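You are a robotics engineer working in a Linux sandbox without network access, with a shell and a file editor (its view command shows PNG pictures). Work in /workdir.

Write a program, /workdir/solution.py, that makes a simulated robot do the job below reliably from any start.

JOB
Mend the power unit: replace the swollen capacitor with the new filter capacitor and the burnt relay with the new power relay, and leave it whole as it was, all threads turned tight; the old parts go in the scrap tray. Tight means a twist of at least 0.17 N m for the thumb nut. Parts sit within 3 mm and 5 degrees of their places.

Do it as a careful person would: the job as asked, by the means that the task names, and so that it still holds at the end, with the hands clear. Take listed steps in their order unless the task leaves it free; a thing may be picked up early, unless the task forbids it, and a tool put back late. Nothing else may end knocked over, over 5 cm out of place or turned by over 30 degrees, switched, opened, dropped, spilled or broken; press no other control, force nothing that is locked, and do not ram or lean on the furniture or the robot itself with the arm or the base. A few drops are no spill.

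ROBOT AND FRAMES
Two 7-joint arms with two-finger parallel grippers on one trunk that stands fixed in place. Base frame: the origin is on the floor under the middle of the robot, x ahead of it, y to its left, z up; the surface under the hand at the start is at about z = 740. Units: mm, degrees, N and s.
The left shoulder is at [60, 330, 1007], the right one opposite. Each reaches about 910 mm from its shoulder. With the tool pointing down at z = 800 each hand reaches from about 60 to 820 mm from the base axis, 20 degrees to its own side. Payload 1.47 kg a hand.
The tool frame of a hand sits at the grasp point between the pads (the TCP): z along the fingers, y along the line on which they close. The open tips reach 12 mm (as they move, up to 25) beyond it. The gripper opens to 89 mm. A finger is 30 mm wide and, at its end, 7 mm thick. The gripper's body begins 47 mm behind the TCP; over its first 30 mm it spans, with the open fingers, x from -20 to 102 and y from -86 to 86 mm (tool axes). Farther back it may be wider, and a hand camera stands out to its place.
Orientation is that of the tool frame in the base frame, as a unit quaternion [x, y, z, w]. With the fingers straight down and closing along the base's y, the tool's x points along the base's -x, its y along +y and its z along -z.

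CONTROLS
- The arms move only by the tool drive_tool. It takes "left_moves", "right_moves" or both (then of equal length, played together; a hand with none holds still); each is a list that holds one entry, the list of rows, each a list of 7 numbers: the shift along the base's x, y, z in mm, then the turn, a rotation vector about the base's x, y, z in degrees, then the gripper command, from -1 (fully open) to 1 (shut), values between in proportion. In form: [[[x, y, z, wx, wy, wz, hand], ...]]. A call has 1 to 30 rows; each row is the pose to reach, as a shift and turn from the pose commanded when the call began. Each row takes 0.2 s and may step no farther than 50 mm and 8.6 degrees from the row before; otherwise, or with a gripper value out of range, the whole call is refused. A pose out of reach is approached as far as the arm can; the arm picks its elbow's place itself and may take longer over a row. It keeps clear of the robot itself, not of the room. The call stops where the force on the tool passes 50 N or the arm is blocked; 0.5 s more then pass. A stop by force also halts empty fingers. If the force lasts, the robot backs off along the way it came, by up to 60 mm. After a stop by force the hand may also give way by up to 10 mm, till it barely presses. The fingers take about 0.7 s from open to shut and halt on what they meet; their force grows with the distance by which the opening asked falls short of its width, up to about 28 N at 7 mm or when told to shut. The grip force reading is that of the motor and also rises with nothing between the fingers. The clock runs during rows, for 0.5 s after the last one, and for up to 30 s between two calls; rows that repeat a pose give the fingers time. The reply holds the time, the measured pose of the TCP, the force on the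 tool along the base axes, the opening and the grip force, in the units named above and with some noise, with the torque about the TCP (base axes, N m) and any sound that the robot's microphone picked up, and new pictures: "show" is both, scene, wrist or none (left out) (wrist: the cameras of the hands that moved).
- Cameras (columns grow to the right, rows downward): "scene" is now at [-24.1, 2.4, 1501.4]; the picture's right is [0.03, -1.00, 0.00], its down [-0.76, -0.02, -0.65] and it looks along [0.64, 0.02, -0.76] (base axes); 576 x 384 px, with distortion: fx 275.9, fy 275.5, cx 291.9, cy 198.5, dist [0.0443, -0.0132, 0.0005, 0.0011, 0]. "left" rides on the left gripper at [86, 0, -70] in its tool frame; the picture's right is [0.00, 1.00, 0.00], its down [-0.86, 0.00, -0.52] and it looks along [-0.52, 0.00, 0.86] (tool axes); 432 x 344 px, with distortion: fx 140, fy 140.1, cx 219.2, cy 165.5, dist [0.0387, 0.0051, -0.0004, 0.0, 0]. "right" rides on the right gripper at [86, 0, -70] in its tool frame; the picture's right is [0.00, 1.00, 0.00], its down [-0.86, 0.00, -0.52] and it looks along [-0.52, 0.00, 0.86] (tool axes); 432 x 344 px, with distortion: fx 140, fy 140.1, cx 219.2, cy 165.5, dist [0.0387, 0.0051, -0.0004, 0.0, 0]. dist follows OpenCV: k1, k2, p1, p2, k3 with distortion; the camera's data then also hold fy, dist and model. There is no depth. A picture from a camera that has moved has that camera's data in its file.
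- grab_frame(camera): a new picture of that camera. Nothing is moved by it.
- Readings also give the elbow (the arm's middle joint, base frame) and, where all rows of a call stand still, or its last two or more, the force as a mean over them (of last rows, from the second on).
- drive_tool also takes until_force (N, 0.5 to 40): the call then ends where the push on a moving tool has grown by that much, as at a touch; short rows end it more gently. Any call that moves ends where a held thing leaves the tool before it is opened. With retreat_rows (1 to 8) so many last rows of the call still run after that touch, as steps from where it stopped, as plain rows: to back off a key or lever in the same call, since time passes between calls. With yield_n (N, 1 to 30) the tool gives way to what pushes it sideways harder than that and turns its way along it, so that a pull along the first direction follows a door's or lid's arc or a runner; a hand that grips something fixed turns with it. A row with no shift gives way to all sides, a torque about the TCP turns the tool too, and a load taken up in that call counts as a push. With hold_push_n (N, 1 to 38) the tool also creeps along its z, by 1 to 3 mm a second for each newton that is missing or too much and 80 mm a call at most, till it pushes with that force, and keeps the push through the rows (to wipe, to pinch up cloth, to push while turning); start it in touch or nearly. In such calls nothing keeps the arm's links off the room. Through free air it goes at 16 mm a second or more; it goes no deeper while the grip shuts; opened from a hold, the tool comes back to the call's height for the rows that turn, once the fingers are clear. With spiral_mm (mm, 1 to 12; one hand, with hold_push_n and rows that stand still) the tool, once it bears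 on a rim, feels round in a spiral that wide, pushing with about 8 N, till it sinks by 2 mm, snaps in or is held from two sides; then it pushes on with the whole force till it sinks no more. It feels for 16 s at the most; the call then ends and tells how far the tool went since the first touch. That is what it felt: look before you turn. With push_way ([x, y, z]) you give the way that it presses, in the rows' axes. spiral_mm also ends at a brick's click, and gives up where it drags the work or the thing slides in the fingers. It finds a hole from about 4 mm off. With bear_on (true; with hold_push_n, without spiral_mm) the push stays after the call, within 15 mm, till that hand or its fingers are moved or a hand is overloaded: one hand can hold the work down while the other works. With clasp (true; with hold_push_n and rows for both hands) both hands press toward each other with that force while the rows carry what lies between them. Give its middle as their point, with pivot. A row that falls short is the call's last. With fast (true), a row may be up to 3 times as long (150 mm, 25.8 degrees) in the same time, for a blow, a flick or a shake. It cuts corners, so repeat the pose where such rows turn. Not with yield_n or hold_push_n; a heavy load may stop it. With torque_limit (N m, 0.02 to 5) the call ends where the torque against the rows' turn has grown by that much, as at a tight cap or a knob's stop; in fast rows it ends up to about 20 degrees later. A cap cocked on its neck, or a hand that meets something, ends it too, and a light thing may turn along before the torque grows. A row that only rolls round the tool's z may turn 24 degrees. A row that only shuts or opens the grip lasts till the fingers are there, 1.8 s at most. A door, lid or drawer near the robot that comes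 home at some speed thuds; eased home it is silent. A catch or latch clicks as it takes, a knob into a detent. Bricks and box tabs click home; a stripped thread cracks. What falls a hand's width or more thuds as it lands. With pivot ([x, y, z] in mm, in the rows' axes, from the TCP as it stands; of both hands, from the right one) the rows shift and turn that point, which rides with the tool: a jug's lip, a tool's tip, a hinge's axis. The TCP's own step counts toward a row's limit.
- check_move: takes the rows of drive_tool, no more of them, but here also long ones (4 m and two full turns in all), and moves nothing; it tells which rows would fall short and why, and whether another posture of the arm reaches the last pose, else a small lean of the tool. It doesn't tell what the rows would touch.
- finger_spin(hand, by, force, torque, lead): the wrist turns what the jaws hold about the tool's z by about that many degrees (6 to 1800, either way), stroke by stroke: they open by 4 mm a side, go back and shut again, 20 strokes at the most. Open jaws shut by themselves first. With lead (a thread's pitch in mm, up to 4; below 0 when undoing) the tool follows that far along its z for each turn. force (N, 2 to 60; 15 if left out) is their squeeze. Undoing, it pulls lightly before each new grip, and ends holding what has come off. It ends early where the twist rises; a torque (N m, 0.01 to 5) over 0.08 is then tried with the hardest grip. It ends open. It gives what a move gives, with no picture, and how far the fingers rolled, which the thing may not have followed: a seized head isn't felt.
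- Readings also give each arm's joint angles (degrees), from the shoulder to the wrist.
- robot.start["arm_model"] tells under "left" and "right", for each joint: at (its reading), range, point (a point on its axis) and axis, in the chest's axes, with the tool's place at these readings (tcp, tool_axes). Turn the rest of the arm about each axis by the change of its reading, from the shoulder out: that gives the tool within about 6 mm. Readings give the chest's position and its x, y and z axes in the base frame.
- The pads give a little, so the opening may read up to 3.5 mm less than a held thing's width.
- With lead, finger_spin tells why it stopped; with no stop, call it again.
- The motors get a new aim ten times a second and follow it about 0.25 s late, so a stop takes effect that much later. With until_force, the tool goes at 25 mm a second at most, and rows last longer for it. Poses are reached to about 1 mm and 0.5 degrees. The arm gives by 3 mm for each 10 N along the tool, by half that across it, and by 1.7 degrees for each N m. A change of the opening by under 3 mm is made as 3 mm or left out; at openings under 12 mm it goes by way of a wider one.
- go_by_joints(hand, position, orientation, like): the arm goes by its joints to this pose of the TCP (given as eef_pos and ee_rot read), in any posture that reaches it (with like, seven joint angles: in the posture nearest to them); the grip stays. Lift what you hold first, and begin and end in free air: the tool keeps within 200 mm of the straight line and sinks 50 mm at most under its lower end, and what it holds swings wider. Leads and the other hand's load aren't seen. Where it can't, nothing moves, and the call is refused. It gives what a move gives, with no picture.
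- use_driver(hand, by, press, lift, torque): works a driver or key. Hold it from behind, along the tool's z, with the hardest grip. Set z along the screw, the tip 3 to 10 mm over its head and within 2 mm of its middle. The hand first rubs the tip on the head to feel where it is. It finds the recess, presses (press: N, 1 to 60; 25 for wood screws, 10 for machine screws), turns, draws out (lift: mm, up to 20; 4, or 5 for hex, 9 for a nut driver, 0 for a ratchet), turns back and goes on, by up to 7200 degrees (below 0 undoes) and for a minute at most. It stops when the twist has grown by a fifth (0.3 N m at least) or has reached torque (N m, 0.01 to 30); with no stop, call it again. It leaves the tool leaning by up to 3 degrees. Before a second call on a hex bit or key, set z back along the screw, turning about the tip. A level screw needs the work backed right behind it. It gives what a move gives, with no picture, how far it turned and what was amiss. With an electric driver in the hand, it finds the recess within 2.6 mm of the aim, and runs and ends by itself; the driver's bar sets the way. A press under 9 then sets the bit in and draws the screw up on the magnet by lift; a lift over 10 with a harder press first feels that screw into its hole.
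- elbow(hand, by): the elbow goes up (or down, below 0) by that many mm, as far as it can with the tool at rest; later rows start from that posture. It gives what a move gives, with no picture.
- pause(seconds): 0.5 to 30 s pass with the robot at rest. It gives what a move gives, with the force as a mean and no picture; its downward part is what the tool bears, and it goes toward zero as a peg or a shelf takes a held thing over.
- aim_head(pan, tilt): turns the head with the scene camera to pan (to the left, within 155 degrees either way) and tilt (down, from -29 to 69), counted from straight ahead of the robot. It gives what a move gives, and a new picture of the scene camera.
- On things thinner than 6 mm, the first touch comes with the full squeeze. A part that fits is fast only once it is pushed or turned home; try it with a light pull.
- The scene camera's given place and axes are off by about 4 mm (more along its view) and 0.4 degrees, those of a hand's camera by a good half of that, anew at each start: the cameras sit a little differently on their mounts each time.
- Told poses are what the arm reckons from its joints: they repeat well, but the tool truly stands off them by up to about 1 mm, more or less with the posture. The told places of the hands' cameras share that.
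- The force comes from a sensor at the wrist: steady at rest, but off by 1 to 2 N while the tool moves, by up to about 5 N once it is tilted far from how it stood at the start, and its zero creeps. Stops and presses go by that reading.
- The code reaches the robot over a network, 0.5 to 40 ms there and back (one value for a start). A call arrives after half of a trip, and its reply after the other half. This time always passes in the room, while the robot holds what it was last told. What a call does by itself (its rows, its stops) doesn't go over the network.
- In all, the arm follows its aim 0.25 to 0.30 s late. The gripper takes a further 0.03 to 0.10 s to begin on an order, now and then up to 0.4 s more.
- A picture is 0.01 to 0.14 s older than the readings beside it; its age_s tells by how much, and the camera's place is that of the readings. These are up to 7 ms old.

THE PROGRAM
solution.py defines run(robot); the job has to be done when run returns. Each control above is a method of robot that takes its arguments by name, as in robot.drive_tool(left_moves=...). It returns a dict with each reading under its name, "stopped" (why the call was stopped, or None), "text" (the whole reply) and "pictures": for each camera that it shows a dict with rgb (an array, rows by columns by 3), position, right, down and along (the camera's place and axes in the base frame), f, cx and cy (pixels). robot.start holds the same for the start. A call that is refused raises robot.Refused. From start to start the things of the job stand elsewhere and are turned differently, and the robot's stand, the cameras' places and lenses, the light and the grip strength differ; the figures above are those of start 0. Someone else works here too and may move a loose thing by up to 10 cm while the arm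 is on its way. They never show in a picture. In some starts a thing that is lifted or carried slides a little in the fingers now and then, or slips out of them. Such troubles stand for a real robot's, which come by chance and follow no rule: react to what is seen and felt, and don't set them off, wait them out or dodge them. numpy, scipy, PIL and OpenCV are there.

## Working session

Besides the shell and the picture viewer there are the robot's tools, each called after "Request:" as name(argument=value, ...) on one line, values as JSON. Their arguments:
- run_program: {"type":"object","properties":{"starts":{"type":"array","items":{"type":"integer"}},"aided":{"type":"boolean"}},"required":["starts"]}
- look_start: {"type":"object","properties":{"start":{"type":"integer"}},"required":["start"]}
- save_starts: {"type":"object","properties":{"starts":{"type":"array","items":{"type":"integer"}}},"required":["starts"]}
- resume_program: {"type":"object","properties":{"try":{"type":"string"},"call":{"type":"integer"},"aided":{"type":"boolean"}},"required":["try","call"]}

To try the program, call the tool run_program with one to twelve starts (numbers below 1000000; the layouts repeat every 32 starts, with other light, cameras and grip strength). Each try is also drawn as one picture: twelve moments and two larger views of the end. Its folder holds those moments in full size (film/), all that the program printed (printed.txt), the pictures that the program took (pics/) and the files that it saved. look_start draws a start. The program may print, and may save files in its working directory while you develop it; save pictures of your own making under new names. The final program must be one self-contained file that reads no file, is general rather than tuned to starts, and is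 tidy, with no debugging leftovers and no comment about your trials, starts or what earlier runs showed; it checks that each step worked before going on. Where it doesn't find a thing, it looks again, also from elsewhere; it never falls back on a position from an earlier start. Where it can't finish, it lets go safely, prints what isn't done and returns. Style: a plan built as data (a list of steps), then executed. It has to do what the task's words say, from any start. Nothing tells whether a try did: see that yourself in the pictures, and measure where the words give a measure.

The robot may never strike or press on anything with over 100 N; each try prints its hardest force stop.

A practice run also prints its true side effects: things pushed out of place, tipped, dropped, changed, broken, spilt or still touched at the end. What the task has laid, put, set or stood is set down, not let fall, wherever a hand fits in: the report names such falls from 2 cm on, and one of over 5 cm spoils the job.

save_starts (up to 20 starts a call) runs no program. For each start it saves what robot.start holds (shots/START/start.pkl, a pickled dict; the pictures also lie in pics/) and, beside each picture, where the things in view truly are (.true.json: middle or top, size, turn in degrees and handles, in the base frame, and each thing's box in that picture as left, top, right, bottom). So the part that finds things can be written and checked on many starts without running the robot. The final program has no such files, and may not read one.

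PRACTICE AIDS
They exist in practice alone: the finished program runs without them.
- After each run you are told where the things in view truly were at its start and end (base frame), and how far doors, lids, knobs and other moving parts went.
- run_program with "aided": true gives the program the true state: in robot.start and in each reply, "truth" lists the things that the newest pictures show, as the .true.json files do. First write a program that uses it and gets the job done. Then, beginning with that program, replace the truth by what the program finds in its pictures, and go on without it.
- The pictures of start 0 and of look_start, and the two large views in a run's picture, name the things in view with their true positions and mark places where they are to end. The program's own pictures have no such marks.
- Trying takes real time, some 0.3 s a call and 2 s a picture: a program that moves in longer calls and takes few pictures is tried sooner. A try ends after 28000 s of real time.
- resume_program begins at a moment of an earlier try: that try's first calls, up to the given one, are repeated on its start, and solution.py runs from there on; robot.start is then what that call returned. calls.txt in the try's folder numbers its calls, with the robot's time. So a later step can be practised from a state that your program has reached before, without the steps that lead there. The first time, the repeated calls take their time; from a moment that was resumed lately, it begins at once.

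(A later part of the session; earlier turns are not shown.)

```bash
cd /workdir; cat dev/src/50_skills.py
```

```text
# ---------------------------------------------------------------- picking up and setting down

STAND_OFF = 55.0
HOVER = TABLE + 160.0


def withdraw(arm):
    """Let go of anything that isn't properly held, and back away from the work."""
    if arm.held:
        return arm.move(arm.above(arm.aim), step=8)
    if arm.command > 0.9:
        arm.open(min(arm.width + 16, OPEN))
    near = arm.hand_gap([arm.aim], arm.rig.obstacles()) < 25 or apart(arm.aim, arm.other.aim) < 120
    back = arm.aim @ shift(z=-50 * near)
    return arm.move(back, raised(back, max(HOVER - back[2, 3], 0)), step=15)


def onward(piece):
    """The tool pose over the piece's place to which it is carried for use, as a list."""
    return [raised(piece.place, 60) @ piece.head_grasp()]


def choose_grasp(rig, arm, piece, purpose):
    """The handiest grasp that has room and is in reach: its tool pose, opening and purpose; or None."""
    boxes, found = rig.room() + rig.obstacles(piece, floor=0), []

    def cost(grasp):
        return grasp[0] + 0.05 * np.linalg.norm(rotvec(grasp[1] @ inv(FINGERS_DOWN)))

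    for _, tool in sorted(piece.grasps(purpose), key=cost):
        way = [tool @ shift(z=-back) for back in (STAND_OFF, STAND_OFF / 2, 0)]
        opening = next((piece.width + play for play in (24, 18, 12)
                        if arm.hand_gap(way, boxes, piece.width + play) > 1), None)
        if opening:
            found.append((tool, opening, purpose) if arm.reaches(*way, width=opening) else None)
            goes_on = purpose == "use" and piece.is_round and not piece.pins
            if len(found) > 25 or found[-1] and (not goes_on or arm.reaches(*way, *onward(piece))):
                break
    return found[-1] or next(filter(None, found), None) if found else None


def pick_up(rig, arm, piece, purposes):
    """Lift a loose piece, whose pose is known, for the first of these purposes for which the hand can get at it."""
    for looks in range(7):
        grasp = next(filter(None, (choose_grasp(rig, arm, piece, purpose) for purpose in purposes)), None)
        if piece.fitted or not grasp:
            return
        tool, opening, purpose = grasp
        ready = tool @ shift(z=-STAND_OFF)
        if apart(ready, arm.aim) < 8 and np.linalg.norm(rotvec(ready @ inv(arm.aim))) < 10:
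            break
        arm.open(opening)
        arm.travel(ready, [tool], onward(piece) * (not piece.pins))
        if rig.measure(piece, arm.look()) < 2 and looks > 1 and not piece.fitted:
            break
    else:
        raise Slipped(f"the {piece.name} can't be made out well enough")
    arm.go(ready)
    short = arm.feel(tool)
    if short > 0.7 * piece.span(piece.top):
        raise Slipped(f"the {arm.side} hand met something on its way to the {piece.name}")
    arm.shut()
    if not arm.grips(piece):
        raise Slipped(f"the {arm.side} hand missed the {piece.name}")
    arm.hold(piece, purpose=purpose if short < 7 else "move")  # A shallow hold will only do for laying it better.
    arm.go(arm.above(arm.aim), step=8)
    if piece.is_new:
        rig.regrip(arm, arm.look())


def drag_clear(rig, piece):
    """Draw a piece away from what hems it in, with the shut fingers of either hand on its top."""
    middle, half = piece.middle, piece.span(piece.top) / 2
    top = middle + UP * (half + piece.pins * (piece.top[2] < -0.5) + tip_reach(0))
    boxes = rig.room() + rig.obstacles(piece, floor=0)
    walls = [each for each in boxes if corners(each)[:, 2].max() > middle[2] - half + 6]

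    def room(bearing):
        spots = middle + np.outer((8, 20, 35), turn(z=bearing)[:3, 0])
        return np.minimum(distance_to(walls, spots), rig.inland(spots)).sum()

    for bearing in sorted(range(0, 360, 15), key=room, reverse=True)[:5]:
        for arm, lean, ahead, yaw in itertools.product((rig.left, rig.right), (0, LEAN), (-8, 0, 5), (0, 180, 90, -90)):
            way = turn(z=bearing)[:3, 0]
            start = shift(*top + ahead * way) @ turn(y=-lean) @ over(0, 0, 0, bearing + yaw)
            poses = [raised(start, 40), start, shift(*36 * way) @ start]
            if arm.hand_gap(poses, boxes, 0) > 1 and arm.reaches(*poses, width=0):
                rig.park(arm.other)
                arm.shut()
                arm.travel(poses[0], poses[1:])
                if arm.feel(raised(start, -10), force=2, step=3):
                    arm.move(shift(*36 * way) @ arm.aim, step=3, hold_push_n=2, push_way=[0, 0, -1])
                return arm.go(raised(arm.aim, 40), step=8)
    raise Slipped(f"neither hand can get at the {piece.name}")


def set_down(rig, arm, pose):
    """Lower the held piece to this pose till it rests, let go and lift the hand.

    If it touches down too early, something may be in the way. If it does so elsewhere too, it is just held askew.
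    """
    piece = arm.held
    tool = pose @ inv(piece.grip)
    arm.travel(arm.above(tool), [tool])
    short = arm.feel(raised(tool, -16), force=3, step=3)
    if short < 2 or short > 27 and not piece.balked:
        piece.balked = True
        rig.taken.append(box(pose, (-10, 10), (-10, 10), (-20, 20)))
        arm.go(arm.above(arm.aim), step=8)
        rig.regrip(arm, arm.look())
        raise Slipped(f"the {piece.name} didn't come to rest where it should")
    arm.move(arm.pose)
    arm.open(piece.width + 16)
    piece.fell = piece.fell or short > 27
    arm.go(raised(arm.aim, 70), step=15)


def lay_aside(rig, arm, wish=(100, 50), yaw=0, turns=(0, 30, -30, 60, -60, 90, -90, 120, -120, 150, -150, 180)):
    """Set the held piece down on bare table near the wished spot, at this yaw or else one of these turns off it.

    At yaw 0 it is as on the unit or, if it lies, has the end by which it is taken next toward the robot.
    """
    piece = arm.held
    boxes = rig.room() + rig.obstacles(floor=-10)
    ahead = (1, 0, 0) if abs(piece.up[2]) > 0.5 else UP if piece.pins else -UP
    ahead = heading(piece.resting(0, 0, 0, 0)[:3, :3] @ ahead)
    poses = rig.free_poses(piece, rig.on_table(*wish)[:2], [yaw + each - ahead for each in turns])
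    for is_open_to, choice in ((arm.leads_through, poses[:90:2]), (arm.reaches, poses[:600:3] + poses[600::23])):
        for pose in choice:
            way = [raised(pose, up) @ inv(piece.grip) for up in (70, 0)]
            if arm.hand_gap(way, boxes, piece.width + 16) > 1 and is_open_to(*way):
                return set_down(rig, arm, pose)
    raise Failed(f"there is no free spot for the {piece.name}")


def approach(rig, arm, thing, tool_for, height):
    """Bring a hand over its place at a thing, and measure the thing and the hand's load from there. Gives the view."""
    rig.park(arm.other)
    for _ in range(4):
        rig.find(thing)
        tool = tool_for()
        swings = [shift(*tool[:3, 3]) @ turn(z=yaw) @ shift(*-tool[:3, 3]) @ tool for yaw in (-15, 15)]
        arm.travel(arm.above(raised(tool, height)), [tool], swings)
        view = arm.look()
        if arm.held:
            rig.regrip(arm, view)
        if rig.measure(thing, view) < 10:
            return view
    raise Slipped(f"the {thing.name} can't be made out well enough")


def take_out(rig, arm, piece):
    """Grip a piece that sits on the unit, spin it loose if it is the nut, and draw it straight up."""
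    def tool():
        return piece.place @ piece.head_grasp()

    arm.open()
    approach(rig, arm, rig.unit, tool, 55)
    arm.open(piece.width + 20)
    arm.go(raised(tool(), piece.depth + 12))
    if arm.feel(tool()) > 3:
        raise Slipped(f"the {arm.side} hand met something on its way to the {piece.name}")
    arm.shut()
    if not arm.grips(piece):
        piece.seen, piece.fitted = None, not piece.fell
        raise Slipped(f"the {arm.side} hand missed the {piece.name}")
    if piece.name == "thumb nut" and not any("come off" in arm.spin(by=-1800, lead=-0.5) for _ in range(8)):
        raise Slipped("the thumb nut doesn't come off")
    arm.hold(piece, arm.pose @ inv(piece.head_grasp()))
    arm.go(raised(arm.aim, 14), step=3)
    arm.go(arm.above(arm.aim), step=8)


def fetch(rig, arm, piece):
    """Get a piece into this hand for use. If the hand can't take it as it lies, lay it better first."""
    for yaw in (0, 0, 90, -90, 180, 0):
        rig.find(piece)
        for hand, purposes in ((arm, ("use", "tip", "move")), (arm.other, ("tip", "move"))):
            if not (piece.holder or piece.fitted) and rig.inspect(hand, piece):
                pick_up(rig, hand, piece, purposes)
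        if piece.fitted:
            return take_out(rig, rig.right if piece.pins else rig.left, piece)
        if not piece.holder:
            drag_clear(rig, piece)
        elif piece.purpose == "use":
            return None
        else:
            lay_aside(rig, piece.holder, (100, 50 if arm is rig.left else -250), yaw)
    raise Slipped(f"the {piece.name} won't come to lie well")


# ---------------------------------------------------------------- from hand to hand

def taking_pose(part, pose):
    """The right hand's pose for taking the offered part by its head, as deep as the left hand allows; or None."""
    left = part.holder
    theirs, ours = hand_balls(part.width), np.vstack([hand_balls(part.width + play) for play in (0, 10, 22)])
    for depth in np.arange(21.0, 9.0, -0.5):
        tool = pose @ part.head_grasp(depth)
        between = np.linalg.norm(carry(tool, ours[:, :3])[:, None] - carry(left.pose, theirs[:, :3]), axis=-1)
        if (between - ours[:, 3:] - theirs[:, 3]).min() > 2:
            return tool
    return None


def offer(rig, part, angles, preferred=()):
    """Hold the part low with its head toward the right hand, which must be able to take it at any of these angles."""
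    left, right = rig.left, rig.right
    level = turn(x=180) @ aligning(-part.grip[:3, 2], (1, 0, 0))
    level = shift(*-carry(level @ part.grip, part.bounds[0].pose[:3, 3])) @ level
    choice = itertools.product((55, 75, 100, 130, 170), (120, 100), (-30, 30, -90, 90), (90, 70, 110, 50), (35, 20))
    tools = [shift(*rig.on_table(x, y, z)) @ turn(z=bearing) @ turn(y=dip) @ level for z, x, y, bearing, dip in choice]
    for tool in [*preferred, *tools]:
        ways = [[tool @ part.grip @ turn(z=angle) @ part.head_grasp(depth) for depth in (-15, 21)] for angle in angles]
        if (right.hand_gap(sum(ways, []), rig.obstacles(floor=0), part.width + 22) > 8
                and left.fits([tool, tool @ shift(z=-50)], 8, floor=LOW_CLUTTER)
                and all(right.reaches(*way, width=part.width + 22) for way in ways)):
            if tool is not left.aim:
                rig.park(right)
                left.travel(tool, [tool @ shift(z=-50)])
            return right.open(part.width + 22)
    raise Slipped(f"there is no room to pass the {part.name} from hand to hand")


def read_key(rig, part, views):
    """Turn the held part's frame so that its key mark is at -y. Tells whether the last view shows that mark."""
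    pose = rig.held_pose(part, *views) if len(views) > 1 else part.pose
    angle = (read_stripe if part.is_round else read_label)(views[-1], pose)
    if angle is not None and part.is_round:
        fine, _ = snap(part.shape, pose @ turn(z=angle), views[-1:], (0.3, 0.3, 0.1, 0.1, 0.1, 5), pose)
        angle = rotvec(inv(pose) @ fine)[2]
    if angle is not None:
        part.grip, part.up = part.grip @ turn(z=angle), carry(turn(z=-angle), part.up)
    return angle is not None


def find_key(rig, part):
    """Look at the offered part from here and there till its key mark shows. Gives the last view of each hand."""
    views = [rig.left.look()]
    rig.regrip(rig.left, views[0])
    if part.is_round:
        angles = (60, -60, 120, -120, 180, 0, 90, -90, 150, -150, 30, -30)
        viewpoints = [over(0, 0, part.length + 40, 90 + angle) for angle in angles]
    else:
        viewpoints = [turn(z=angle) @ part.head_grasp(depth) for depth in (-15, -35) for angle in (0, 90, -90, 180)]
    viewpoints = (part.pose @ each for each in viewpoints if rig.right.fits([part.pose @ each], 8))
    while not read_key(rig, part, views):
        viewpoint = next(viewpoints, None)
        if viewpoint is None:
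            part.purpose = "move"
            raise Slipped(f"the {part.name}'s key mark can't be made out")
        rig.right.travel(viewpoint)
        views[1:] = [rig.right.look()]
    return views


def hand_over(rig, part):
    """The right hand takes the part from the left one by its head, with the key mark under one finger."""
    left, right = rig.left, rig.right
    offer(rig, part, (0, 90, 180, 270))
    views = find_key(rig, part)
    offer(rig, part, (0,), preferred=[left.aim])
    if apart(views[0].tool, left.pose) > 3:
        views = [left.look()]
        rig.regrip(left, views[0])
    right.travel(part.pose @ part.head_grasp(-15), [part.pose @ part.head_grasp(21)], onward(part))
    if apart(views[-1].tool, right.pose) > 3:
        views[1:] = [right.look()]
    pose = rig.held_pose(part, *views)
    tool = taking_pose(part, pose)
    if tool is None:
        withdraw(right)
        rig.park(right)
        lay_aside(rig, left)
        raise Slipped(f"too little of the {part.name} stands out of the left hand")
    right.go(shift(*26 * pose[:3, 2]) @ tool)
    if right.feel(tool) > 3:
        raise Slipped(f"the right hand met something on its way to the {part.name}")
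    right.shut()
    if not right.grips(part):
        raise Slipped(f"the right hand missed the {part.name}")
    left.open(part.width + 22)
    right.hold(part, pose)
    left.go(left.aim @ shift(z=-50))
    rig.park(left)


# ---------------------------------------------------------------- fitting pieces to the unit

LIGHT_PUSH = dict(hold_push_n=4, push_way=[0, 0, -1])


class Seating:
    """Feeling a held piece into its place. Offsets are (x, y, yaw) from that place; heights are over the seat."""

    def __init__(self, rig, piece):
        arm = piece.holder
        self.arm, self.piece = arm, piece
        view = approach(rig, arm, rig.unit, lambda: self.tool(0), 35 if piece.pins else 20)
        if piece.pins:
            rig.refine_by_sockets(view)
        if self.height > 45:
            arm.go(self.tool(self.height))
            arm.go(self.tool(25), step=10)
            rig.regrip(arm, arm.look())
        self.zero, self.slack, self.clear, self.offset = arm.steady_force(), arm.torque, 17.0, (0, 0, 0)

    def tool(self, height, offset=(0, 0, 0)):
        x, y, yaw = offset
        return self.piece.place @ flat(x, y, height, yaw) @ inv(self.piece.grip)

    @property
    def height(self):
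        return (self.piece.pose - self.piece.place)[2, 3]

    @property
    def yaw(self):
        return rotvec(inv(self.piece.place) @ self.piece.pose)[2]

    def turned(self, by):
        """The tool's aim, turned about the piece's upright axis."""
        axis = shift(*self.piece.pose[:3, 3])
        return axis @ turn(z=by) @ inv(axis) @ self.arm.aim

    def touch(self, offset):
        """Come down at this offset till the piece bears on something with a light push. Gives its height."""
        lifted = raised(self.arm.aim, max(self.clear - self.height, 0))
        self.arm.move(lifted, self.tool(self.clear, offset), step=8)
        if not self.arm.feel(self.tool(-4, offset), force=3, step=2) or self.height > 15:
            raise Slipped(f"the {self.piece.name} didn't meet the unit where it should")
        if not self.piece.pins:
            self.arm.move(self.arm.aim, hold=5, **LIGHT_PUSH)
        self.clear = max(self.height + 4, 11)
        return self.height

    def sweep(self, yaw):
        """Turn the piece toward this yaw under a light push. Gives the yaw at which it catches, or None."""
        turns = np.linspace(0, yaw - self.yaw, int(abs(yaw - self.yaw) / 1.25) + 2)[1:]
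        stopped = self.arm.move(*map(self.turned, turns), torque_limit=0.06, **LIGHT_PUSH)
        self.arm.rig.check_holds()
        return self.yaw if stopped else None

    def let_go(self):
        self.arm.move(self.arm.pose)
        self.arm.open(self.piece.width + 16)
        self.piece.fitted = True
        self.arm.go(at_height(self.arm.aim, HOVER), step=15)


def find_slots(seating):
    """Turn a part to and fro on its socket, here and there, till its pins are caught from both sides."""
    swing = 20 if seating.piece.is_round else 6
    for x, y in ((0, 0), (2, 0), (-2, 0), (0, 1.6), (0, -1.6), (4, 0), (-4, 0)):
        seating.touch((x, y, swing / 2))
        low, high = seating.sweep(-swing), seating.sweep(swing)
        if low is None and high is not None:
            low = seating.sweep(-swing)
        if None not in (low, high) and high - low < 10:
            return seating.arm.move(seating.turned((low + high) / 2 - seating.yaw), hold=2)
    raise Slipped(f"the {seating.piece.name} found no way into its socket")


def plug(rig, part):
    """Feel the part's pins into the socket, push it home and try it with a light pull."""
    seating, arm = Seating(rig, part), part.holder
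    part.purpose = "move"  # Should this fail, the part is laid down and taken afresh.
    find_slots(seating)
    entered = seating.height
    for _ in range(24):
        force, twist = arm.force - seating.zero, (arm.torque - seating.slack)[2]
        if "snap" in str(rig.reply.get("heard")) or force[2] > 32:
            break
        arm.move(shift(*0.3 * force[:2], -1.5) @ seating.turned(10 * twist), hold=2)
    seated = seating.height
    arm.move(raised(arm.pose, 2.5), step=3, hold=3)
    if seated > entered - 4.5 or seating.height > seated + 2:
        raise Slipped(f"the {part.name} didn't snap home")
    seating.let_go()


def thread_on_stud(seating, step):
    """Touch the stud's top beside the piece's hole, then feel about till the piece sinks lower than that."""
    top = seating.touch((0, 5, 0))
    for x, y in sorted(grid((-3, 4), (-2, 3), 0, 1).reshape(-1, 3)[:, :2], key=lambda at: at @ (at * (1, 1.5))):
        if seating.touch((step * x, step * y, 0)) < top - 1:
            return step * x, step * y
    raise Slipped(f"the {seating.piece.name} found no way onto the stud")


def cover(rig, guard):
    """Feel the guard over the stud, then turn it a little till it drops over its pegs."""
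    seating = Seating(rig, guard)
    x, y = thread_on_stud(seating, 1.6)
    for yaw in (1.5, -1.5, 3, -3, 4.5, -4.5, None):
        if seating.height < 2:
            return seating.let_go()
        if yaw:
            seating.clear = seating.height + 2
            seating.touch((x, y, yaw))
    raise Slipped("the guard won't go down over its pegs")


# The nut is tight at 0.17 N m; this leaves a margin for the noise of the wrist's sensor.
FIRM_TWIST = 0.215


def bears_twist(arm, nut):
    """Turn the nut on slowly, and tell whether it comes to bear a firm twist.

    The turn is a long one, since the fingers slip from corner to corner of the nut before they bite.
    """
    start, slack = arm.aim, arm.torque[2]
    arm.shut()
    limit = max(FIRM_TWIST + slack - arm.torque[2], 0.05)
    stopped = arm.grips(nut) and arm.move(*[start @ turn(z=2.0 * row) for row in range(1, 25)], torque_limit=limit)
    arm.open(nut.width + 16)
    arm.go(start)
    return "torque grew" in str(stopped)


def tighten(arm, nut):
    """Run the nut down its thread, and make sure that it is down and tight."""
    if not any("twist" in arm.spin(by=1800, lead=1, torque=FIRM_TWIST) for _ in range(6)):
        raise Slipped("the thumb nut doesn't take its thread")
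    if (arm.pose - nut.place @ nut.head_grasp())[2, 3] > 2:
        raise Slipped("the thumb nut jams before it is down")
    arm.go(raised(arm.aim, 1))
    if not any(bears_twist(arm, nut) for _ in range(5)):
        raise Failed("the fingers slip on it before it is tight")
```

```bash
cd /workdir; cat dev/src/90_plan.py; dev/lg.sh 057_start371 | cut -c1-260 | tail -n +1 | awk 'NR>0' | grep -n -i -E "nut|spin|jam" | head -70
```

```text
# ---------------------------------------------------------------- the steps of the job

def survey(rig):
    """Find the table, then the unit and all that stands round it."""
    arms = (rig.left, rig.right)
    if not rig.table:
        rig.table = find_table([arm.view_of(rig.robot.start["pictures"][arm.side]) for arm in arms])
    for nudge in (shift(z=-40), shift(x=60), shift(x=-120)):
        if not rig.table:
            rig.right.go(nudge @ rig.right.aim)
            rig.table = find_table([arm.look() for arm in arms])
    if not rig.table:
        raise Failed("the table is nowhere to be seen")
    needed = [thing for thing in rig.things if not thing.fitted]
    for views in rig.overviews():
        for thing in needed:
            if thing.pose is None and (thing is rig.unit or rig.unit.pose is not None):
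                rig.spot(thing, views)
        if all(thing.pose is not None for thing in needed if thing is not rig.poster):
            return
    raise Failed("not to be seen: " + ", ".join(thing.name for thing in needed if thing.pose is None))


def take_off(rig, arm, piece):
    """Take the nut or the guard off the unit, and stand it on the table."""
    rig.find(piece)
    if piece.holder or distance_to(rig.unit.boxes(), corners(piece.boxes()[0])).min() < 15:
        fetch(rig, arm, piece)
        wish, turns = ((95, -45), (0, 180)) if piece.is_round else ((85, -150), (0, -45, -90, 45))
        lay_aside(rig, arm, wish, turns=turns)


def pull(rig, arm, part):
    """Pull an old part from its socket."""
    if part.fitted:
        take_out(rig, arm, part)


def tray_has_gained(rig, arm):
    """Look into the tray, and tell whether there is more scrap in it than at the last look."""
    view, points = rig.inspect(arm, rig.tray, 150), grid((-60, 61), (-45, 46), 18, 3)
    if not view:
        raise Slipped("the scrap tray is out of reach")
    scrap = points[view.shows("brown", carry(rig.tray.pose, points)) > 0.3]
    if len(scrap) < len(rig.scrap) + 30:
        return False
    rig.scrap = scrap
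    return True


def spot_in_tray(rig, arm):
    """The pose in which the held part would rest in the tray, as far from other scrap as the hand has room."""
    part, tray, boxes = arm.held, rig.tray.pose, rig.room() + rig.obstacles(floor=-5)
    spots = grid((-36, 37), (-18, 19), 0, 9).reshape(-1, 3)
    room = np.linalg.norm(spots[:, None, :2] - rig.scrap[:, :2], axis=-1)
    room = np.sort(np.c_[room, np.full((len(spots), 4), 45)], 1)[:, 3]
    along = wrap(heading(tray[:3, 0]) - heading(-arm.pose[:3, 0]), 180)
    for spot in spots[np.argsort(0.2 * np.linalg.norm(spots, axis=1) - room)]:
        for yaw in (along, wrap(along + 90, 180)):
            pose = part.resting(*carry(tray, spot)[:2], TABLE + TRAY_FLOOR, yaw)
            way = [raised(pose, up) @ inv(part.grip) for up in (70, 2)]
            if arm.hand_gap(way, boxes, part.width + 16) > 0 and arm.reaches(*way):
                return pose
    raise Slipped("there is no free spot in the scrap tray")


def discard(rig, arm, part):
    """Set an old part down on a free spot in the tray."""
    if part.pose is None and tray_has_gained(rig, arm):
        return
    fetch(rig, arm, part)
    approach(rig, arm, rig.tray, lambda: spot_in_tray(rig, arm) @ inv(part.grip), 30)
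    set_down(rig, arm, spot_in_tray(rig, arm))
    part.seen = None
    if not tray_has_gained(rig, arm):
        raise Slipped(f"the {part.name} isn't in the scrap tray")


def renew(rig, arm, part):
    """Plug a new part into its socket."""
    fetch(rig, arm.other, part)
    if part.holder is not arm:
        hand_over(rig, part)
    plug(rig, part)


def put_back(rig, arm, guard):
    """Put the guard back over the parts."""
    fetch(rig, arm, guard)
    cover(rig, guard)


def screw_on(rig, arm, nut):
    """Start the nut on its stud and turn it tight."""
    fetch(rig, arm, nut)
    nut.grip = nut.grip @ turn(z=heading(nut.grip[1, :3]) - 90)
    thread_on_stud(Seating(rig, nut), 2.2)
    centred = nut.pose @ nut.head_grasp()
    nut.holder, nut.fitted, arm.held = None, True, None
    if np.linalg.norm((centred - arm.pose)[:2, 3]) > 2:
        arm.open(nut.width + 10)
        arm.go(centred, step=5)
    tighten(arm, nut)
    arm.go(at_height(arm.aim, HOVER), step=15)


def stand_clear(rig):
    for arm in (rig.right, rig.left):
        rig.park(arm)


# The steps after a vital one can't be taken unless it has worked.
Step = namedtuple("Step", "what action hand piece vital", defaults=[None, None, True])
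PLAN = [
    Step("find the unit, the tray and the new parts", survey),
    Step("take the thumb nut off", take_off, "left", "thumb nut"),
    Step("take the guard off", take_off, "left", "guard"),
    Step("pull the swollen capacitor", pull, "right", "swollen capacitor"),
    Step("put the swollen capacitor in the scrap tray", discard, "right", "swollen capacitor", vital=False),
    Step("plug in the filter capacitor", renew, "right", "filter capacitor"),
    Step("pull the burnt relay", pull, "right", "burnt relay"),
    Step("put the burnt relay in the scrap tray", discard, "right", "burnt relay", vital=False),
    Step("plug in the power relay", renew, "right", "power relay"),
    Step("put the guard back", put_back, "left", "guard"),
    Step("screw the thumb nut tight", screw_on, "left", "thumb nut"),
    Step("take the hands clear", stand_clear),
]
ATTEMPTS = 10


def carry_out(rig, step):
    """Do a step. Each attempt goes on from what the one before has left."""
    arguments = (getattr(rig, step.hand), rig.pieces[step.piece]) if step.piece else ()
    rig.left.barred, rig.right.barred = [], []
    for _ in range(ATTEMPTS):
        try:
            return step.action(rig, *arguments)
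        except Slipped as trouble:
            print(f"{step.what}: {trouble}")
            for arm in (rig.right, rig.left):
                withdraw(arm)
    raise Failed(f"{ATTEMPTS} attempts went wrong")


def let_go_safely(rig):
    """Set down whatever the hands hold, on a free spot or else right where they are, and take them away."""
    for arm, last_resort in itertools.product((rig.right, rig.left), (False, False, True)):
        try:
            withdraw(arm)
            if arm.held and last_resort:
                arm.feel(at_height(arm.aim, TABLE), force=3)
                arm.open(arm.width + 16)
                withdraw(arm)
            elif arm.held:
                lay_aside(rig, arm)
            rig.park(arm)
        except (Slipped, Failed) as trouble:
            print(f"clearing the {arm.side} hand: {trouble}")


def run(robot):
    rig, undone = Rig(robot), list(PLAN)
    for step in PLAN:
        try:
            carry_out(rig, step)
            undone.remove(step)
        except Failed as trouble:
            print(f"Can't {step.what}: {trouble}.")
            if rig.table:
                let_go_safely(rig)
            if step.vital:
                break
    print("Not done: " + "; ".join(step.what for step in undone) if undone else "The power unit is mended.")
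8:== take the thumb nut off [9 14s]
11:[22 103s] finger_spin {'fingers rolled': -1030.0, 'strokes': 6} None z 850.7 w 33.9
12:[23 177s] finger_spin {'fingers rolled': -930.0, 'strokes': 6} None z 851.8 w 33.9
13:[24 207s] finger_spin {'fingers rolled': -360.0, 'strokes': 3} it has come off its thread and is still held z 856.7 w 22.1
110:== screw the thumb nut tight [355 690s]
111:[364 704s] v30 spot thumb nut at [473.9 285.7 746.9] yaw 27.7 tilt 0 [1.73, 1.73, 1.61] 0.3s
112:[372 716s] v31 spot thumb nut at [473.4 284.7 746.9] yaw 27.9 tilt 0 [1.78, 1.77, 1.76] 0.3s
116:[381 731s] v32 held thumb nut moved [ 0.2 0. -0.3] [ 0. -1.9 0. ] ERR
120:[389 812s] finger_spin {'fingers rolled': 1100.0, 'strokes': 7} None z 855.2 w 33.9
121:[390 888s] finger_spin {'fingers rolled': 1028.0, 'strokes': 8} the twist at the wrist rose to the torque asked for z 855.4 w 32.8
122:screw the thumb nut tight: the thumb nut jams before it is down
125:[402 975s] finger_spin {'fingers rolled': -1031.0, 'strokes': 7} None z 851.1 w 33.6
126:[403 1047s] finger_spin {'fingers rolled': -930.0, 'strokes': 6} None z 852.1 w 32.8
127:[404 1077s] finger_spin {'fingers rolled': -360.0, 'strokes': 3} it has come off its thread and is still held z 857.6 w 21.6
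129:[416 1098s] v34 held thumb nut moved [-0.3 0. -1.4] [-0. 0.2 0. ] ERR
133:[424 1177s] finger_spin {'fingers rolled': 1110.0, 'strokes': 7} None z 853.1 w 32.8
134:[425 1254s] finger_spin {'fingers rolled': 1019.0, 'strokes': 8} the twist at the wrist rose to the torque asked for z 852.9 w 32.8
135:screw the thumb nut tight: the thumb nut jams before it is down
138:[437 1342s] finger_spin {'fingers rolled': -1031.0, 'strokes': 7} None z 852.0 w 33.9
139:[438 1416s] finger_spin {'fingers rolled': -930.0, 'strokes': 6} None z 853.5 w 33.6
140:[439 1446s] finger_spin {'fingers rolled': -360.0, 'strokes': 3} it has come off its thread and is still held z 859.0 w 21.6
142:[447 1463s] v36 held thumb nut moved [-0.2 0. -0.4] [-0. -0.4 0. ] ERR
146:[455 1542s] finger_spin {'fingers rolled': 1110.0, 'strokes': 7} None z 855.3 w 32.8
147:[456 1618s] finger_spin {'fingers rolled': 1019.0, 'strokes': 8} the twist at the wrist rose to the torque asked for z 856.2 w 32.8
148:screw the thumb nut tight: the thumb nut jams before it is down
151:[468 1704s] finger_spin {'fingers rolled': -1031.0, 'strokes': 7} None z 850.7 w 33.6
152:[469 1776s] finger_spin {'fingers rolled': -930.0, 'strokes': 6} None z 852.7 w 32.8
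153:[470 1806s] finger_spin {'fingers rolled': -360.0, 'strokes': 3} it has come off its thread and is still held z 857.4 w 21.6
155:[478 1823s] v38 held thumb nut moved [-0.7 0. -2.1] [-0. -0.1 0. ] ERR
159:[486 1902s] finger_spin {'fingers rolled': 1110.0, 'strokes': 7} None z 853.5 w 32.8
160:[487 1979s] finger_spin {'fingers rolled': 1019.0, 'strokes': 8} the twist at the wrist rose to the torque asked for z 854.2 w 32.8
161:screw the thumb nut tight: the thumb nut jams before it is down
164:[499 2064s] finger_spin {'fingers rolled': -1031.0, 'strokes': 7} None z 851.3 w 33.6
165:[500 2138s] finger_spin {'fingers rolled': -930.0, 'strokes': 6} None z 852.7 w 33.6
166:[501 2167s] finger_spin {'fingers rolled': -360.0, 'strokes': 3} it has come off its thread and is still held z 857.9 w 21.6
168:[509 2186s] v40 held thumb nut moved [-0.1 0. -1.4] [-0. -0.8 0. ] ERR
172:[517 2266s] finger_spin {'fingers rolled': 1110.0, 'strokes': 7} None z 853.6 w 32.8
173:[518 2343s] finger_spin {'fingers rolled': 1018.0, 'strokes': 8} the twist at the wrist rose to the torque asked for z 854.1 w 32.8
174:screw the thumb nut tight: the thumb nut jams before it is down
177:[530 2429s] finger_spin {'fingers rolled': -1031.0, 'strokes': 7} None z 851.2 w 33.6
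178:[531 2501s] finger_spin {'fingers rolled': -930.0, 'strokes': 6} None z 852.7 w 33.6
179:[532 2531s] finger_spin {'fingers rolled': -360.0, 'strokes': 3} it has come off its thread and is still held z 858.1 w 21.6
181:[544 2554s] v42 held thumb nut moved [-0.6 -0. -1.8] [ 0. 0.5 -0. ] ERR
185:[552 2632s] finger_spin {'fingers rolled': 1110.0, 'strokes': 7} None z 853.1 w 32.8
186:[553 2692s] finger_spin {'fingers rolled': 900.0, 'strokes': 6} None z 853.3 w 32.8
187:[554 2715s] finger_spin {'fingers rolled': 132.0, 'strokes': 3} the twist at the wrist rose to the torque asked for z 853.5 w 32.8
188:screw the thumb nut tight: the thumb nut jams before it is down
191:[566 2801s] finger_spin {'fingers rolled': -1031.0, 'strokes': 7} None z 851.3 w 33.6
192:[567 2874s] finger_spin {'fingers rolled': -930.0, 'strokes': 6} None z 852.5 w 33.6
193:[568 2904s] finger_spin {'fingers rolled': -360.0, 'strokes': 3} it has come off its thread and is still held z 857.8 w 21.6
195:[576 2922s] v44 held thumb nut moved [-0.3 0. -1.4] [ 0. 0. -0.] ERR
199:[584 3002s] finger_spin {'fingers rolled': 1110.0, 'strokes': 7} None z 853.9 w 32.8
200:[585 3078s] finger_spin {'fingers rolled': 1028.0, 'strokes': 8} the twist at the wrist rose to the torque asked for z 854.2 w 32.8
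201:screw the thumb nut tight: the thumb nut jams before it is down
204:[597 3165s] finger_spin {'fingers rolled': -1031.0, 'strokes': 7} None z 851.0 w 33.6
205:[598 3237s] finger_spin {'fingers rolled': -930.0, 'strokes': 6} None z 852.2 w 32.8
206:[599 3267s] finger_spin {'fingers rolled': -360.0, 'strokes': 3} it has come off its thread and is still held z 857.5 w 21.6
208:[607 3286s] v46 held thumb nut moved [-0.3 0. -1.5] [-0. -0.1 -0. ] ERR
212:[615 3365s] finger_spin {'fingers rolled': 1110.0, 'strokes': 7} None z 853.1 w 32.8
213:[616 3442s] finger_spin {'fingers rolled': 1018.0, 'strokes': 8} the twist at the wrist rose to the torque asked for z 852.8 w 32.8
214:screw the thumb nut tight: the thumb nut jams before it is down
217:[628 3531s] finger_spin {'fingers rolled': -1031.0, 'strokes': 7} None z 851.2 w 33.6
218:[629 3602s] finger_spin {'fingers rolled': -930.0, 'strokes': 6} None z 852.6 w 32.8
219:[630 3632s] finger_spin {'fingers rolled': -360.0, 'strokes': 3} it has come off its thread and is still held z 858.0 w 21.6
221:[638 3650s] v48 held thumb nut moved [-0.6 -0. -1.1] [ 0. 0.2 -0. ] ERR
225:[646 3730s] finger_spin {'fingers rolled': 1110.0, 'strokes': 7} None z 854.6 w 32.8
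226:[647 3806s] finger_spin {'fingers rolled': 1019.0, 'strokes': 8} the twist at the wrist rose to the torque asked for z 855.6 w 32.8
227:screw the thumb nut tight: the thumb nut jams before it is down
230:[659 3892s] finger_spin {'fingers rolled': -1031.0, 'strokes': 7} None z 851.9 w 33.9
231:[660 3964s] finger_spin {'fingers rolled': -930.0, 'strokes': 6} None z 853.5 w 33.6
```

```bash
cd /workdir; cat dev/src/40_rig.py
```

```text
# ---------------------------------------------------------------- knowing where things are

ON_THE_LEVEL = (3, 3, 0.6, 0.3, 0.3, 5)
ASKEW = (3, 3, 3, 7, 7, 3)
IN_HAND = np.array([5, 0.4, 5, 0.6, 7, 0.6])
FOUND = 0.75


class Rig:
    """The robot, and what it knows of the things on the table."""

    def __init__(self, robot):
        self.robot, self.reply = robot, robot.start
        self.left, self.right = Arm(self, "left"), Arm(self, "right")
        self.random = np.random.default_rng(0)
        self.table, self.overview, self.taken, self.scrap = None, [], [], np.zeros((0, 3))
        self.unit = unit = Thing("power unit", UNIT, "yellow", 40, UNIT.solids + FITTINGS)
        self.tray = Thing("scrap tray", TRAY, "red", 100, yaws=range(0, 180, 15))
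        self.poster = Thing("poster", POSTER, "not table", 100, yaws=range(-40, 41, 10))
        capacitor = dict(extent=(30, 30, 36), unit=unit, home=shift(31, 0, 37), depth=22, pins=PINS, is_round=True)
        relay = dict(extent=(26, 26, 30), unit=unit, home=shift(-31, 0, 37), depth=22, pins=PINS)
        self.pieces = {piece.name: piece for piece in (
            Piece("thumb nut", NUT, "brass", (22, 22, 13), unit, shift(z=83), True, 11, is_round=True),
            Piece("guard", GUARD, "slotted", (116, 56, 56), unit, shift(z=BASE_TOP), True, 24),
            Piece("swollen capacitor", OLD_CAPACITOR, "brown", fitted=True, **capacitor),
            Piece("burnt relay", OLD_RELAY, "brown", fitted=True, **relay),
            Piece("filter capacitor", CAPACITOR, "blue", fitted=False, **capacitor),
            Piece("power relay", RELAY, "orange", fitted=False, **relay))}
        self.things = [unit, self.tray, self.poster, *self.pieces.values()]

    def call(self, name, **arguments):
        self.reply = getattr(self.robot, name)(**arguments)
        return self.reply["stopped"]

    def check_holds(self):
        for arm in (self.left, self.right):
            piece = arm.held
            if piece and not arm.grips(piece):
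                piece.recalled, piece.fell = piece.pose, True
                piece.seen, piece.holder, arm.held = None, None, None
                raise Slipped(f"the {piece.name} slipped out of the {arm.side} hand")

    def room(self):
        """Boxes for the wall on the table's left, the bench on its right and the poster at its back."""
        (front, _), (right, left) = self.table
        poster = self.poster.boxes() or [box(LEVEL, (front + 380, front + 700), (right, left), (0, 1010))]
        return poster + [box(LEVEL, (-1000, 1500), (left + 40, left + 500), (0, 2200)),
                         box(LEVEL, (front - 220, 1500), (right - 1000, right - 50), (0, 855))]

    def obstacles(self, but=None, floor=CLUTTER):
        """Boxes for the table, with so much clutter on it, and for all that stands there."""
        return [box(LEVEL, *self.table, (TABLE - 40, TABLE + floor))] + [
            each for thing in self.things if thing is not but and not thing.holder for each in thing.boxes()]

    def _settle(self, thing, pose, views, rough=True):
        """Fit a level thing to the views from a rough or a nearly right pose. Gives the pose and a score of up to 2."""
        frame = inv(thing.pose if thing is self.unit and thing.pose is not None else pose)
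        others = [each for other in self.things if other is not thing for each in other.boxes(frame)]
        shape = thing.shape + Shape([], [], [], others)
        if rough:
            pose = seek(shape, pose, views, ON_THE_LEVEL, rounds=6)[0]
        if thing.shape is CAPACITOR:
            rolled = pose @ np.array([turn(z=angle) for angle in range(0, 360, 8)])
            rolled = rolled[likeness(shape, rolled, views).argmax()]
            shape, pose = thing.shape + Shape([], [], [], others).placed(inv(rolled) @ pose), rolled
        pose, share = snap(shape, pose, views, ON_THE_LEVEL)
        sunk = TABLE - 0.5 - carry(pose, shape.edges[:, 0])[:, 2].min()
        return pose, share + likeness(shape, pose, views)[0] - 0.08 * max(sunk, 0) * isinstance(thing, Piece)

    def _masked(self, views, things, above=0.0):
        """The views without what these things hide, as far as they stand out over that level."""
        hulls = [corners(each) for thing in things for each in thing.boxes()]
        return [view.without([hull for hull in hulls if hull[:, 2].max() > above + 1
                              and (carry(inv(view.pose), hull)[:, 2] > 15).all()]) for view in views]

    def _surfaces(self, thing):
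        """Where a thing may rest: ranges of x and y, and a level."""
        x, y = self.table
        yield (self.unit.middle[0] + 80, x[1]) if thing is self.poster else x, y, TABLE
        if thing.fell:
            is_scrap = thing.pins and not thing.is_new
            for support in [self.unit, self.pieces["guard"]] + [self.tray] * (not is_scrap):
                if support is not thing and support.pose is not None:
                    x, y, z = corners(support.boxes()[0]).T
                    yield (x.min(), x.max()), (y.min(), y.max()), z.max()

    def spot(self, thing, views, near=None):
        """Look for a thing in these views, everywhere or near a point. Tells whether it is there."""
        is_piece, tries = isinstance(thing, Piece), []
        others = [other for other in self.things if other is not thing]
        views = self._masked(views, [other for other in others if other.holder])
        rivals = [other for other in others if not other.fitted or thing is not self.unit]
        rests = thing.rests if thing.fell or (is_piece and thing.pins) else thing.rests[:1]
        for x, y, level in self._surfaces(thing):
            if near is not None:
                x, y = (np.clip((at - 135, at + 135), *ends) for at, ends in zip(near, (x, y)))
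            unhidden = self._masked(views, rivals, level)
            for rest in rests:
                count = 6 if len(rests) == 1 else 2 if abs(rest[2, 2]) > 0.7 else 4
                tries += search(thing, rest, count, unhidden, x, y, level)
        if thing.fell:
            tries += [raised(thing.place, by) for by in (0, 6)]
        fits = [self._settle(thing, pose, views) for pose in tries]
        if is_piece and fits:
            best = sorted(fits, key=lambda fit: -fit[1])[:5 if len(rests) > 1 else 2]
            spread = (thing.size / 9, thing.size / 9, 2, 0, 0, 400 / thing.size)
            fits += [self._settle(thing, trace(thing.shape, pose, views, spread), views, False) for pose, _ in best]
        if thing.fell:
            best, _ = max(fits, key=lambda fit: fit[1])
            fits += [self._settle(thing, pose, views, False) for pose in thing.look_alikes(best)]
        if thing.pose is not None:
            thing.recalled = thing.pose
            last = thing.pose if is_piece else flat(*thing.pose[:2, 3], yaw=heading(thing.pose[:3, 0]))
            fits += [self._settle(thing, shift(x, y) @ last, views, False) for x, y in circle(2, 5)]
            fits += [self._settle(thing, pose, views) for pose in thing.look_alikes(last)]
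            fits += [self._settle(thing, trace(thing.shape, last, views, (5, 5, 0, 0, 0, 3)), views, False)]
        if thing.shape is GUARD and thing.pose is not None:  # From many sides it looks much the same either way up.
            fits = [(pose, score + 0.07 * (pose[:3, 2] @ thing.pose[:3, 2] > 0.7)) for pose, score in fits]
        fits = [fit for fit in fits if self.inland(carry(fit[0], thing.bounds[0].pose[:3, 3])) > -15]
        pose, score = max(fits, key=lambda fit: fit[1], default=(None, 0.0))
        if score <= FOUND:
            thing.seen = None
            return False
        if thing.shape in (GUARD, TRAY) and thing.recalled is not None and pose[:3, 0] @ thing.recalled[:3, 0] < 0:
            pose = pose @ turn(z=180)  # Both its ends look alike.
        thing.seen = pose
        if thing.fell and pose[2, 2] > 0.95 and np.linalg.norm((pose - thing.place)[:3, 3] * (1, 1, 0.4)) < 6:
            thing.fitted = True
        return True

    def refine_by_sockets(self, view):
        """Correct the unit's place by its empty sockets alone."""
        views = self._masked([view], [piece for piece in self.pieces.values() if piece.holder or piece.fitted])
        pose, share = snap(SOCKETS + Shape([], [], [], UNIT.solids), self.unit.pose, views, (1.5, 1.5, 0, 0, 0, 0))
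        if share > 0.6:
            self.unit.seen = pose

    def regrip(self, arm, view):
        """Measure how the piece sits in the hand."""
        arm.held.grip = inv(arm.pose) @ self.held_pose(arm.held, view)

    def held_pose(self, piece, *views):
        """The pose of a held piece, which may have slid or tipped. Views from the other hand come second.

        A new part may even swing round, as the left hand holds it by one end. Then it has to be taken afresh.
        """
        tool, spread = piece.holder.pose, IN_HAND + (0, 1.1 * (len(views) > 1), 0, 0, 0, 0)
        pose = trace(piece.shape, piece.pose, views, spread, tool)
        off_centre = np.linalg.norm(carry(inv(tool), piece.middle) - (0, 0, 12)) > 13
        if not (piece.is_new and piece.holder is self.left and off_centre):
            return pose

        def merit(each):
            return np.mean([agreement(piece.shape, each, view) for view in views])

        pin_end = shift(*-carry(piece.grip, 5 * UP)) @ piece.grip
        swings = np.array([tool @ shift(x, 0, z) @ turn(y=angle) @ pin_end
                           for angle in range(15, 346, 15) for x in range(-18, 19, 4) for z in range(4, 29, 4)])
        best = swings[np.argsort(-likeness(piece.shape, swings, views))[:18:3]]
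        swung = max((trace(piece.shape, each, views, spread, tool) for each in best), key=merit)
        if merit(swung) < merit(pose) + 0.27:
            return pose
        piece.grip, piece.purpose = inv(tool) @ swung, "move"
        piece.up = -piece.grip[2, :3]
        raise Slipped(f"the {piece.name} has swung round between the fingers")

    def on_table(self, x, y, z=0.0):
        """The point that lies so far from the middle of the table's front edge."""
        (front, _), sides = self.table
        return np.array([front + x, np.mean(sides) + y, TABLE + z])

    def inland(self, points):
        """How far these points are from the nearest edge of the table."""
        low, high = np.array(self.table).T
        return np.minimum(points[..., :2] - low, high - points[..., :2]).min(-1)

    def home(self, arm):
        """The pose in which a hand is out of the way and overlooks the table."""
        return over(*self.on_table(0, 200 if arm is self.left else -330, 320))

    def park(self, arm):
        if not arm.held and arm.width < OPEN - 3:
            arm.open()
        if not arm.parked:
            arm.travel(self.home(arm))

    def overviews(self):
        """Views of the whole table: first from where the hands park, then from elsewhere."""
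        for arm in (self.right, self.left):
            self.park(arm)
        self.overview = [self.left.look(), self.right.look()]
        yield self.overview
        for forward, outward, yaw in ((150, -120, 0), (200, 0, 50), (280, -100, -50), (-60, -100, 0)):
            for arm, side in ((self.left, 1), (self.right, -1)):
                pose = shift(forward, side * outward, -20) @ self.home(arm) @ turn(z=side * yaw)
                if arm.hand_gap([pose], self.room()) > 15 and arm.reaches(pose):
                    arm.travel(pose)
                    yield [arm.look()]
                    self.park(arm)

    def look_at(self, arm, point, distance, yaws=range(0, 360, 45)):
        """Go and take a picture of a point from close by. Gives the view, or None if the hand can't get there."""
        boxes, poses = self.room() + self.obstacles(), []
        for lean in (0, LEAN):
            above = shift(*point) @ turn(y=-lean) @ shift(z=distance)
            poses += sorted((above @ over(0, 0, 0, yaw) @ shift(x=back) for back in (0, 50) for yaw in yaws),
                            key=lambda pose: np.linalg.norm(rotvec(pose @ inv(arm.aim))) + 2 * apart(pose, above))
        self.park(arm.other)
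        for pose in poses:
            if arm.hand_gap([pose], boxes) > 12 and arm.reaches(pose):
                if not arm.held:
                    arm.open()
                arm.travel(pose)
                return arm.look()
        return None

    def _close_views(self, x, y):
        """Views of a spot on the table from opposite sides."""
        for yaws in ((0, 45, -45), (180, 135, -135), (90, -90)):
            arms = (self.left, self.right) if y > self.unit.middle[1] - 150 else (self.right, self.left)
            view = next(filter(None, (self.look_at(arm, (x, y, TABLE), 180, yaws) for arm in arms)), None)
            if view:
                yield [view]

    def find(self, thing):
        """Make sure that the thing's place is known. Look where it last was, then everywhere, then round the unit."""
        if thing is not self.unit:
            self.find(self.unit)
        if thing.pose is not None:
            return
        searches = [self.overviews()]
        if thing is not self.unit and thing.recalled is not None:
            searches = [self._close_views(*thing.recalled[:2, 3]), *searches, self._close_views(*self.unit.middle[:2])]
        if not any(self.spot(thing, views) for views in itertools.chain(*searches)):
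            raise Failed(f"the {thing.name} is nowhere to be seen")

    def measure(self, thing, view):
        """Measure a thing's pose in a close view. Tells how far off it was."""
        before = thing.middle
        if not self.spot(thing, [view], before):
            raise Slipped(f"the {thing.name} isn't where it was")
        off = float(np.linalg.norm(thing.middle - before))
        if isinstance(thing, Piece) and (thing.is_new or thing.fell) and not thing.fitted:
            thing.close_views = thing.close_views[-1:] * (off < 15) + [view]
            thing.seen = trace(thing.shape, thing.seen, thing.close_views, ASKEW)
        return off

    def inspect(self, arm, thing, distance=125.0):
        """Go and measure a thing from close by. Gives the view, or None if the hand can't get there."""
        self.find(thing)
        view = self.look_at(arm, thing.middle, distance)
        if view:
            self.measure(thing, view)
        return view

    def free_poses(self, piece, wish, yaws):
        """Poses in which the piece would rest on bare table with room round it, the most wished for first."""
        (front, back), (right, left) = self.table
        points, found = grid((front + 10, back), (right + 10, left - 10), TABLE, 5), []
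        bare = np.max([view.shows("table", points) for view in self.overview], 0) > 0.1
        bare &= distance_to(self.obstacles(piece, floor=-30) + self.room() + self.taken, points + 8 * UP) > 8
        middle, half = piece.bounds[0]
        for rank, yaw in enumerate(yaws):
            pose, footprint = piece.resting(0, 0, TABLE, yaw), np.zeros((45, 45), np.uint8)
            outline = corners(Box(pose @ middle, np.maximum(half + 14, 40)))[:, 1::-1] / 5 + 22
            cv2.fillConvexPoly(footprint, cv2.convexHull(outline.round().astype(np.int32)), 1)
            roomy = cv2.erode(bare.astype(np.uint8), footprint, borderType=cv2.BORDER_CONSTANT, borderValue=0)
            spare = 5 * cv2.distanceTransform(roomy, cv2.DIST_L2, 3)[::3, ::3]
            found += [(np.linalg.norm(spot - wish) + 15 * rank - 6 * min(extra, 30), shift(*spot) @ pose)
                      for spot, extra in zip(points[::3, ::3, :2][spare > 0], spare[spare > 0])]
        return [pose for _, pose in sorted(found, key=lambda each: each[0])]
```

```bash
cd /workdir; cat dev/lg.sh; dev/lg.sh 057_start371 | cut -c1-260 | sed -n '8,16p;110,136p'; echo; for d in runs/05[457]_*; do echo -n "$(basename $d): "; grep -h finger_spin $d/log.txt | awk '{for(i=1;i<=NF;i++) if($i=="z") printf "%s ", $(i+1)}' | cut -c1-80; echo; done
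```

```text
#!/bin/bash
# usage: lg.sh RUN [extra grep -v pattern]
for r in /workdir/runs/$1*; do echo "#### $r"; grep -v "mount\| push \|real \|${2:-zzzz}" $r/log.txt | sed 's/filter capacitor/cap/; s/power //; s/the commanded pose.*one//; s/ (tilt \([0-9]*\))/ t\1/; s/  */ /g' | cut -c1-190; done
== take the thumb nut off [9 14s]
[16 30s] v3 spot unit at [614.6 129.7 784.6] yaw -89.8 tilt 0 [1.34, 1.34, 1.33] 0.6s
[21 36s] shut left 22.4 grip 28.2 [-0.3 0.6 0. ]
[22 103s] finger_spin {'fingers rolled': -1030.0, 'strokes': 6} None z 850.7 w 33.9
[23 177s] finger_spin {'fingers rolled': -930.0, 'strokes': 6} None z 851.8 w 33.9
[24 207s] finger_spin {'fingers rolled': -360.0, 'strokes': 3} it has come off its thread and is still held z 856.7 w 22.1
 carried in 8 calls: least x over edge 85, top 110
 feel set_down short 13.3
== take the guard off [38 234s]
== screw the thumb nut tight [355 690s]
[364 704s] v30 spot thumb nut at [473.9 285.7 746.9] yaw 27.7 tilt 0 [1.73, 1.73, 1.61] 0.3s
[372 716s] v31 spot thumb nut at [473.4 284.7 746.9] yaw 27.9 tilt 0 [1.78, 1.77, 1.76] 0.3s
[376 722s] shut left 22.4 grip 27.6 [-0.2 0.2 -0.3]
 pick left ('use', array([-0. , -0.1, 27.9]))
 carried in 2 calls: least x over edge 222, top 109
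[381 731s] v32 held thumb nut moved [ 0.2 0. -0.3] [ 0. -1.9 0. ] ERR
[381 731s] v32 spot unit at [612.5 128.8 784.2] yaw -91.0 tilt 0 [1.15, 1.15, 1.15] 0.4s
 [385 738s] touch [0. 5. 0.] xyh [0.8 4. 8.6] rot [-0.2 0. -0. ] F [-1.1 0.6 4.2] T [-20. 50. -10.] []
 [388 742s] touch [0. 0. 0.] xyh [-0.1 -0.1 7.2] rot [-0.1 0. -0. ] F [-1.6 1. 4. ] T [ 0. 70. 10.] []
[389 812s] finger_spin {'fingers rolled': 1100.0, 'strokes': 7} None z 855.2 w 33.9
[390 888s] finger_spin {'fingers rolled': 1028.0, 'strokes': 8} the twist at the wrist rose to the torque asked for z 855.4 w 32.8
screw the thumb nut tight: the thumb nut jams before it is down
[396 894s] v33 spot unit at [612.8 128.8 784.5] yaw -91.1 tilt 0 [1.34, 1.34, 1.34] 0.4s
[401 901s] shut left 22.4 grip 27.6 [-0.1 0.7 -0.1]
[402 975s] finger_spin {'fingers rolled': -1031.0, 'strokes': 7} None z 851.1 w 33.6
[403 1047s] finger_spin {'fingers rolled': -930.0, 'strokes': 6} None z 852.1 w 32.8
[404 1077s] finger_spin {'fingers rolled': -360.0, 'strokes': 3} it has come off its thread and is still held z 857.6 w 21.6
 carried in 8 calls: least x over edge 222, top 109
[416 1098s] v34 held thumb nut moved [-0.3 0. -1.4] [-0. 0.2 0. ] ERR
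[416 1098s] v34 spot unit at [612.8 128.8 784.4] yaw -91.0 tilt 0 [1.25, 1.25, 1.25] 0.4s
 [420 1105s] touch [0. 5. 0.] xyh [0.9 4.6 6.4] rot [ 0.1 -0.2 -0.2] F [-0.5 0.8 4.3] T [30. 30. 10.] []
 [423 1109s] touch [0. 0. 0.] xyh [-0. -0.3 5. ] rot [ 0.1 0. -0.3] F [-1.5 1. 4.3] T [70. 40. 0.] []
[424 1177s] finger_spin {'fingers rolled': 1110.0, 'strokes': 7} None z 853.1 w 32.8
[425 1254s] finger_spin {'fingers rolled': 1019.0, 'strokes': 8} the twist at the wrist rose to the torque asked for z 852.9 w 32.8
screw the thumb nut tight: the thumb nut jams before it is down
[431 1260s] v35 spot unit at [612.7 128.5 784.7] yaw -91.0 tilt 0 [1.34, 1.34, 1.34] 0.4s

054_start321: 853.5 855.6 861.7 851.3 848.4 848.3 

054_start329: 852.9 856.3 862.7 850.0 847.3 

054_start336: 853.4 855.4 861.4 851.4 848.8 848.3 

055_start323: 852.9 854.1 860.3 851.2 848.8 848.9 

055_start325: 853.4 856.8 862.5 852.9 849.7 849.3 

055_start330: 851.5 852.6 858.8 852.3 849.2 848.8 

055_start331: 853.3 854.3 859.7 851.5 848.7 848.7 

055_start333: 854.5 858.6 864.6 850.7 848.4 848.3 

055_start335: 851.7 853.2 858.6 851.4 848.9 848.6 

055_start338: 854.9 859.1 865.6 848.3 848.2 848.6 

055_start341: 852.6 855.8 861.6 851.6 850.2 

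055_start342: 853.9 857.5 863.4 850.9 848.8 

055_start345: 853.5 855.8 861.7 851.6 849.4 848.9 

055_start347: 854.0 857.6 863.4 

055_start349: 852.5 854.5 860.7 850.6 848.6 848.7 

057_start352: 853.2 855.1 861.2 851.4 848.3 848.4 

057_start354: 852.3 853.8 859.3 851.7 848.7 

057_start356: 851.8 853.2 858.3 853.3 849.7 

057_start358: 853.7 856.2 861.6 851.3 849.1 848.8 

057_start359: 852.9 855.0 860.1 851.5 849.3 848.8 

057_start360: 853.8 854.4 859.3 850.4 848.4 848.2 

057_start364: 852.1 853.6 859.2 851.8 848.9 

057_start366: 851.9 853.3 859.6 851.2 848.8 

057_start369: 853.8 855.8 861.4 851.4 848.7 848.7 

057_start371: 850.7 851.8 856.7 855.2 855.4 851.1 852.1 857.6 853.1 852.9 852.0 853.5 859.0 85

057_start372: 852.6 854.0 860.2 851.8 848.7 

057_start379: 852.9 856.1 860.8 851.5 848.7 
```

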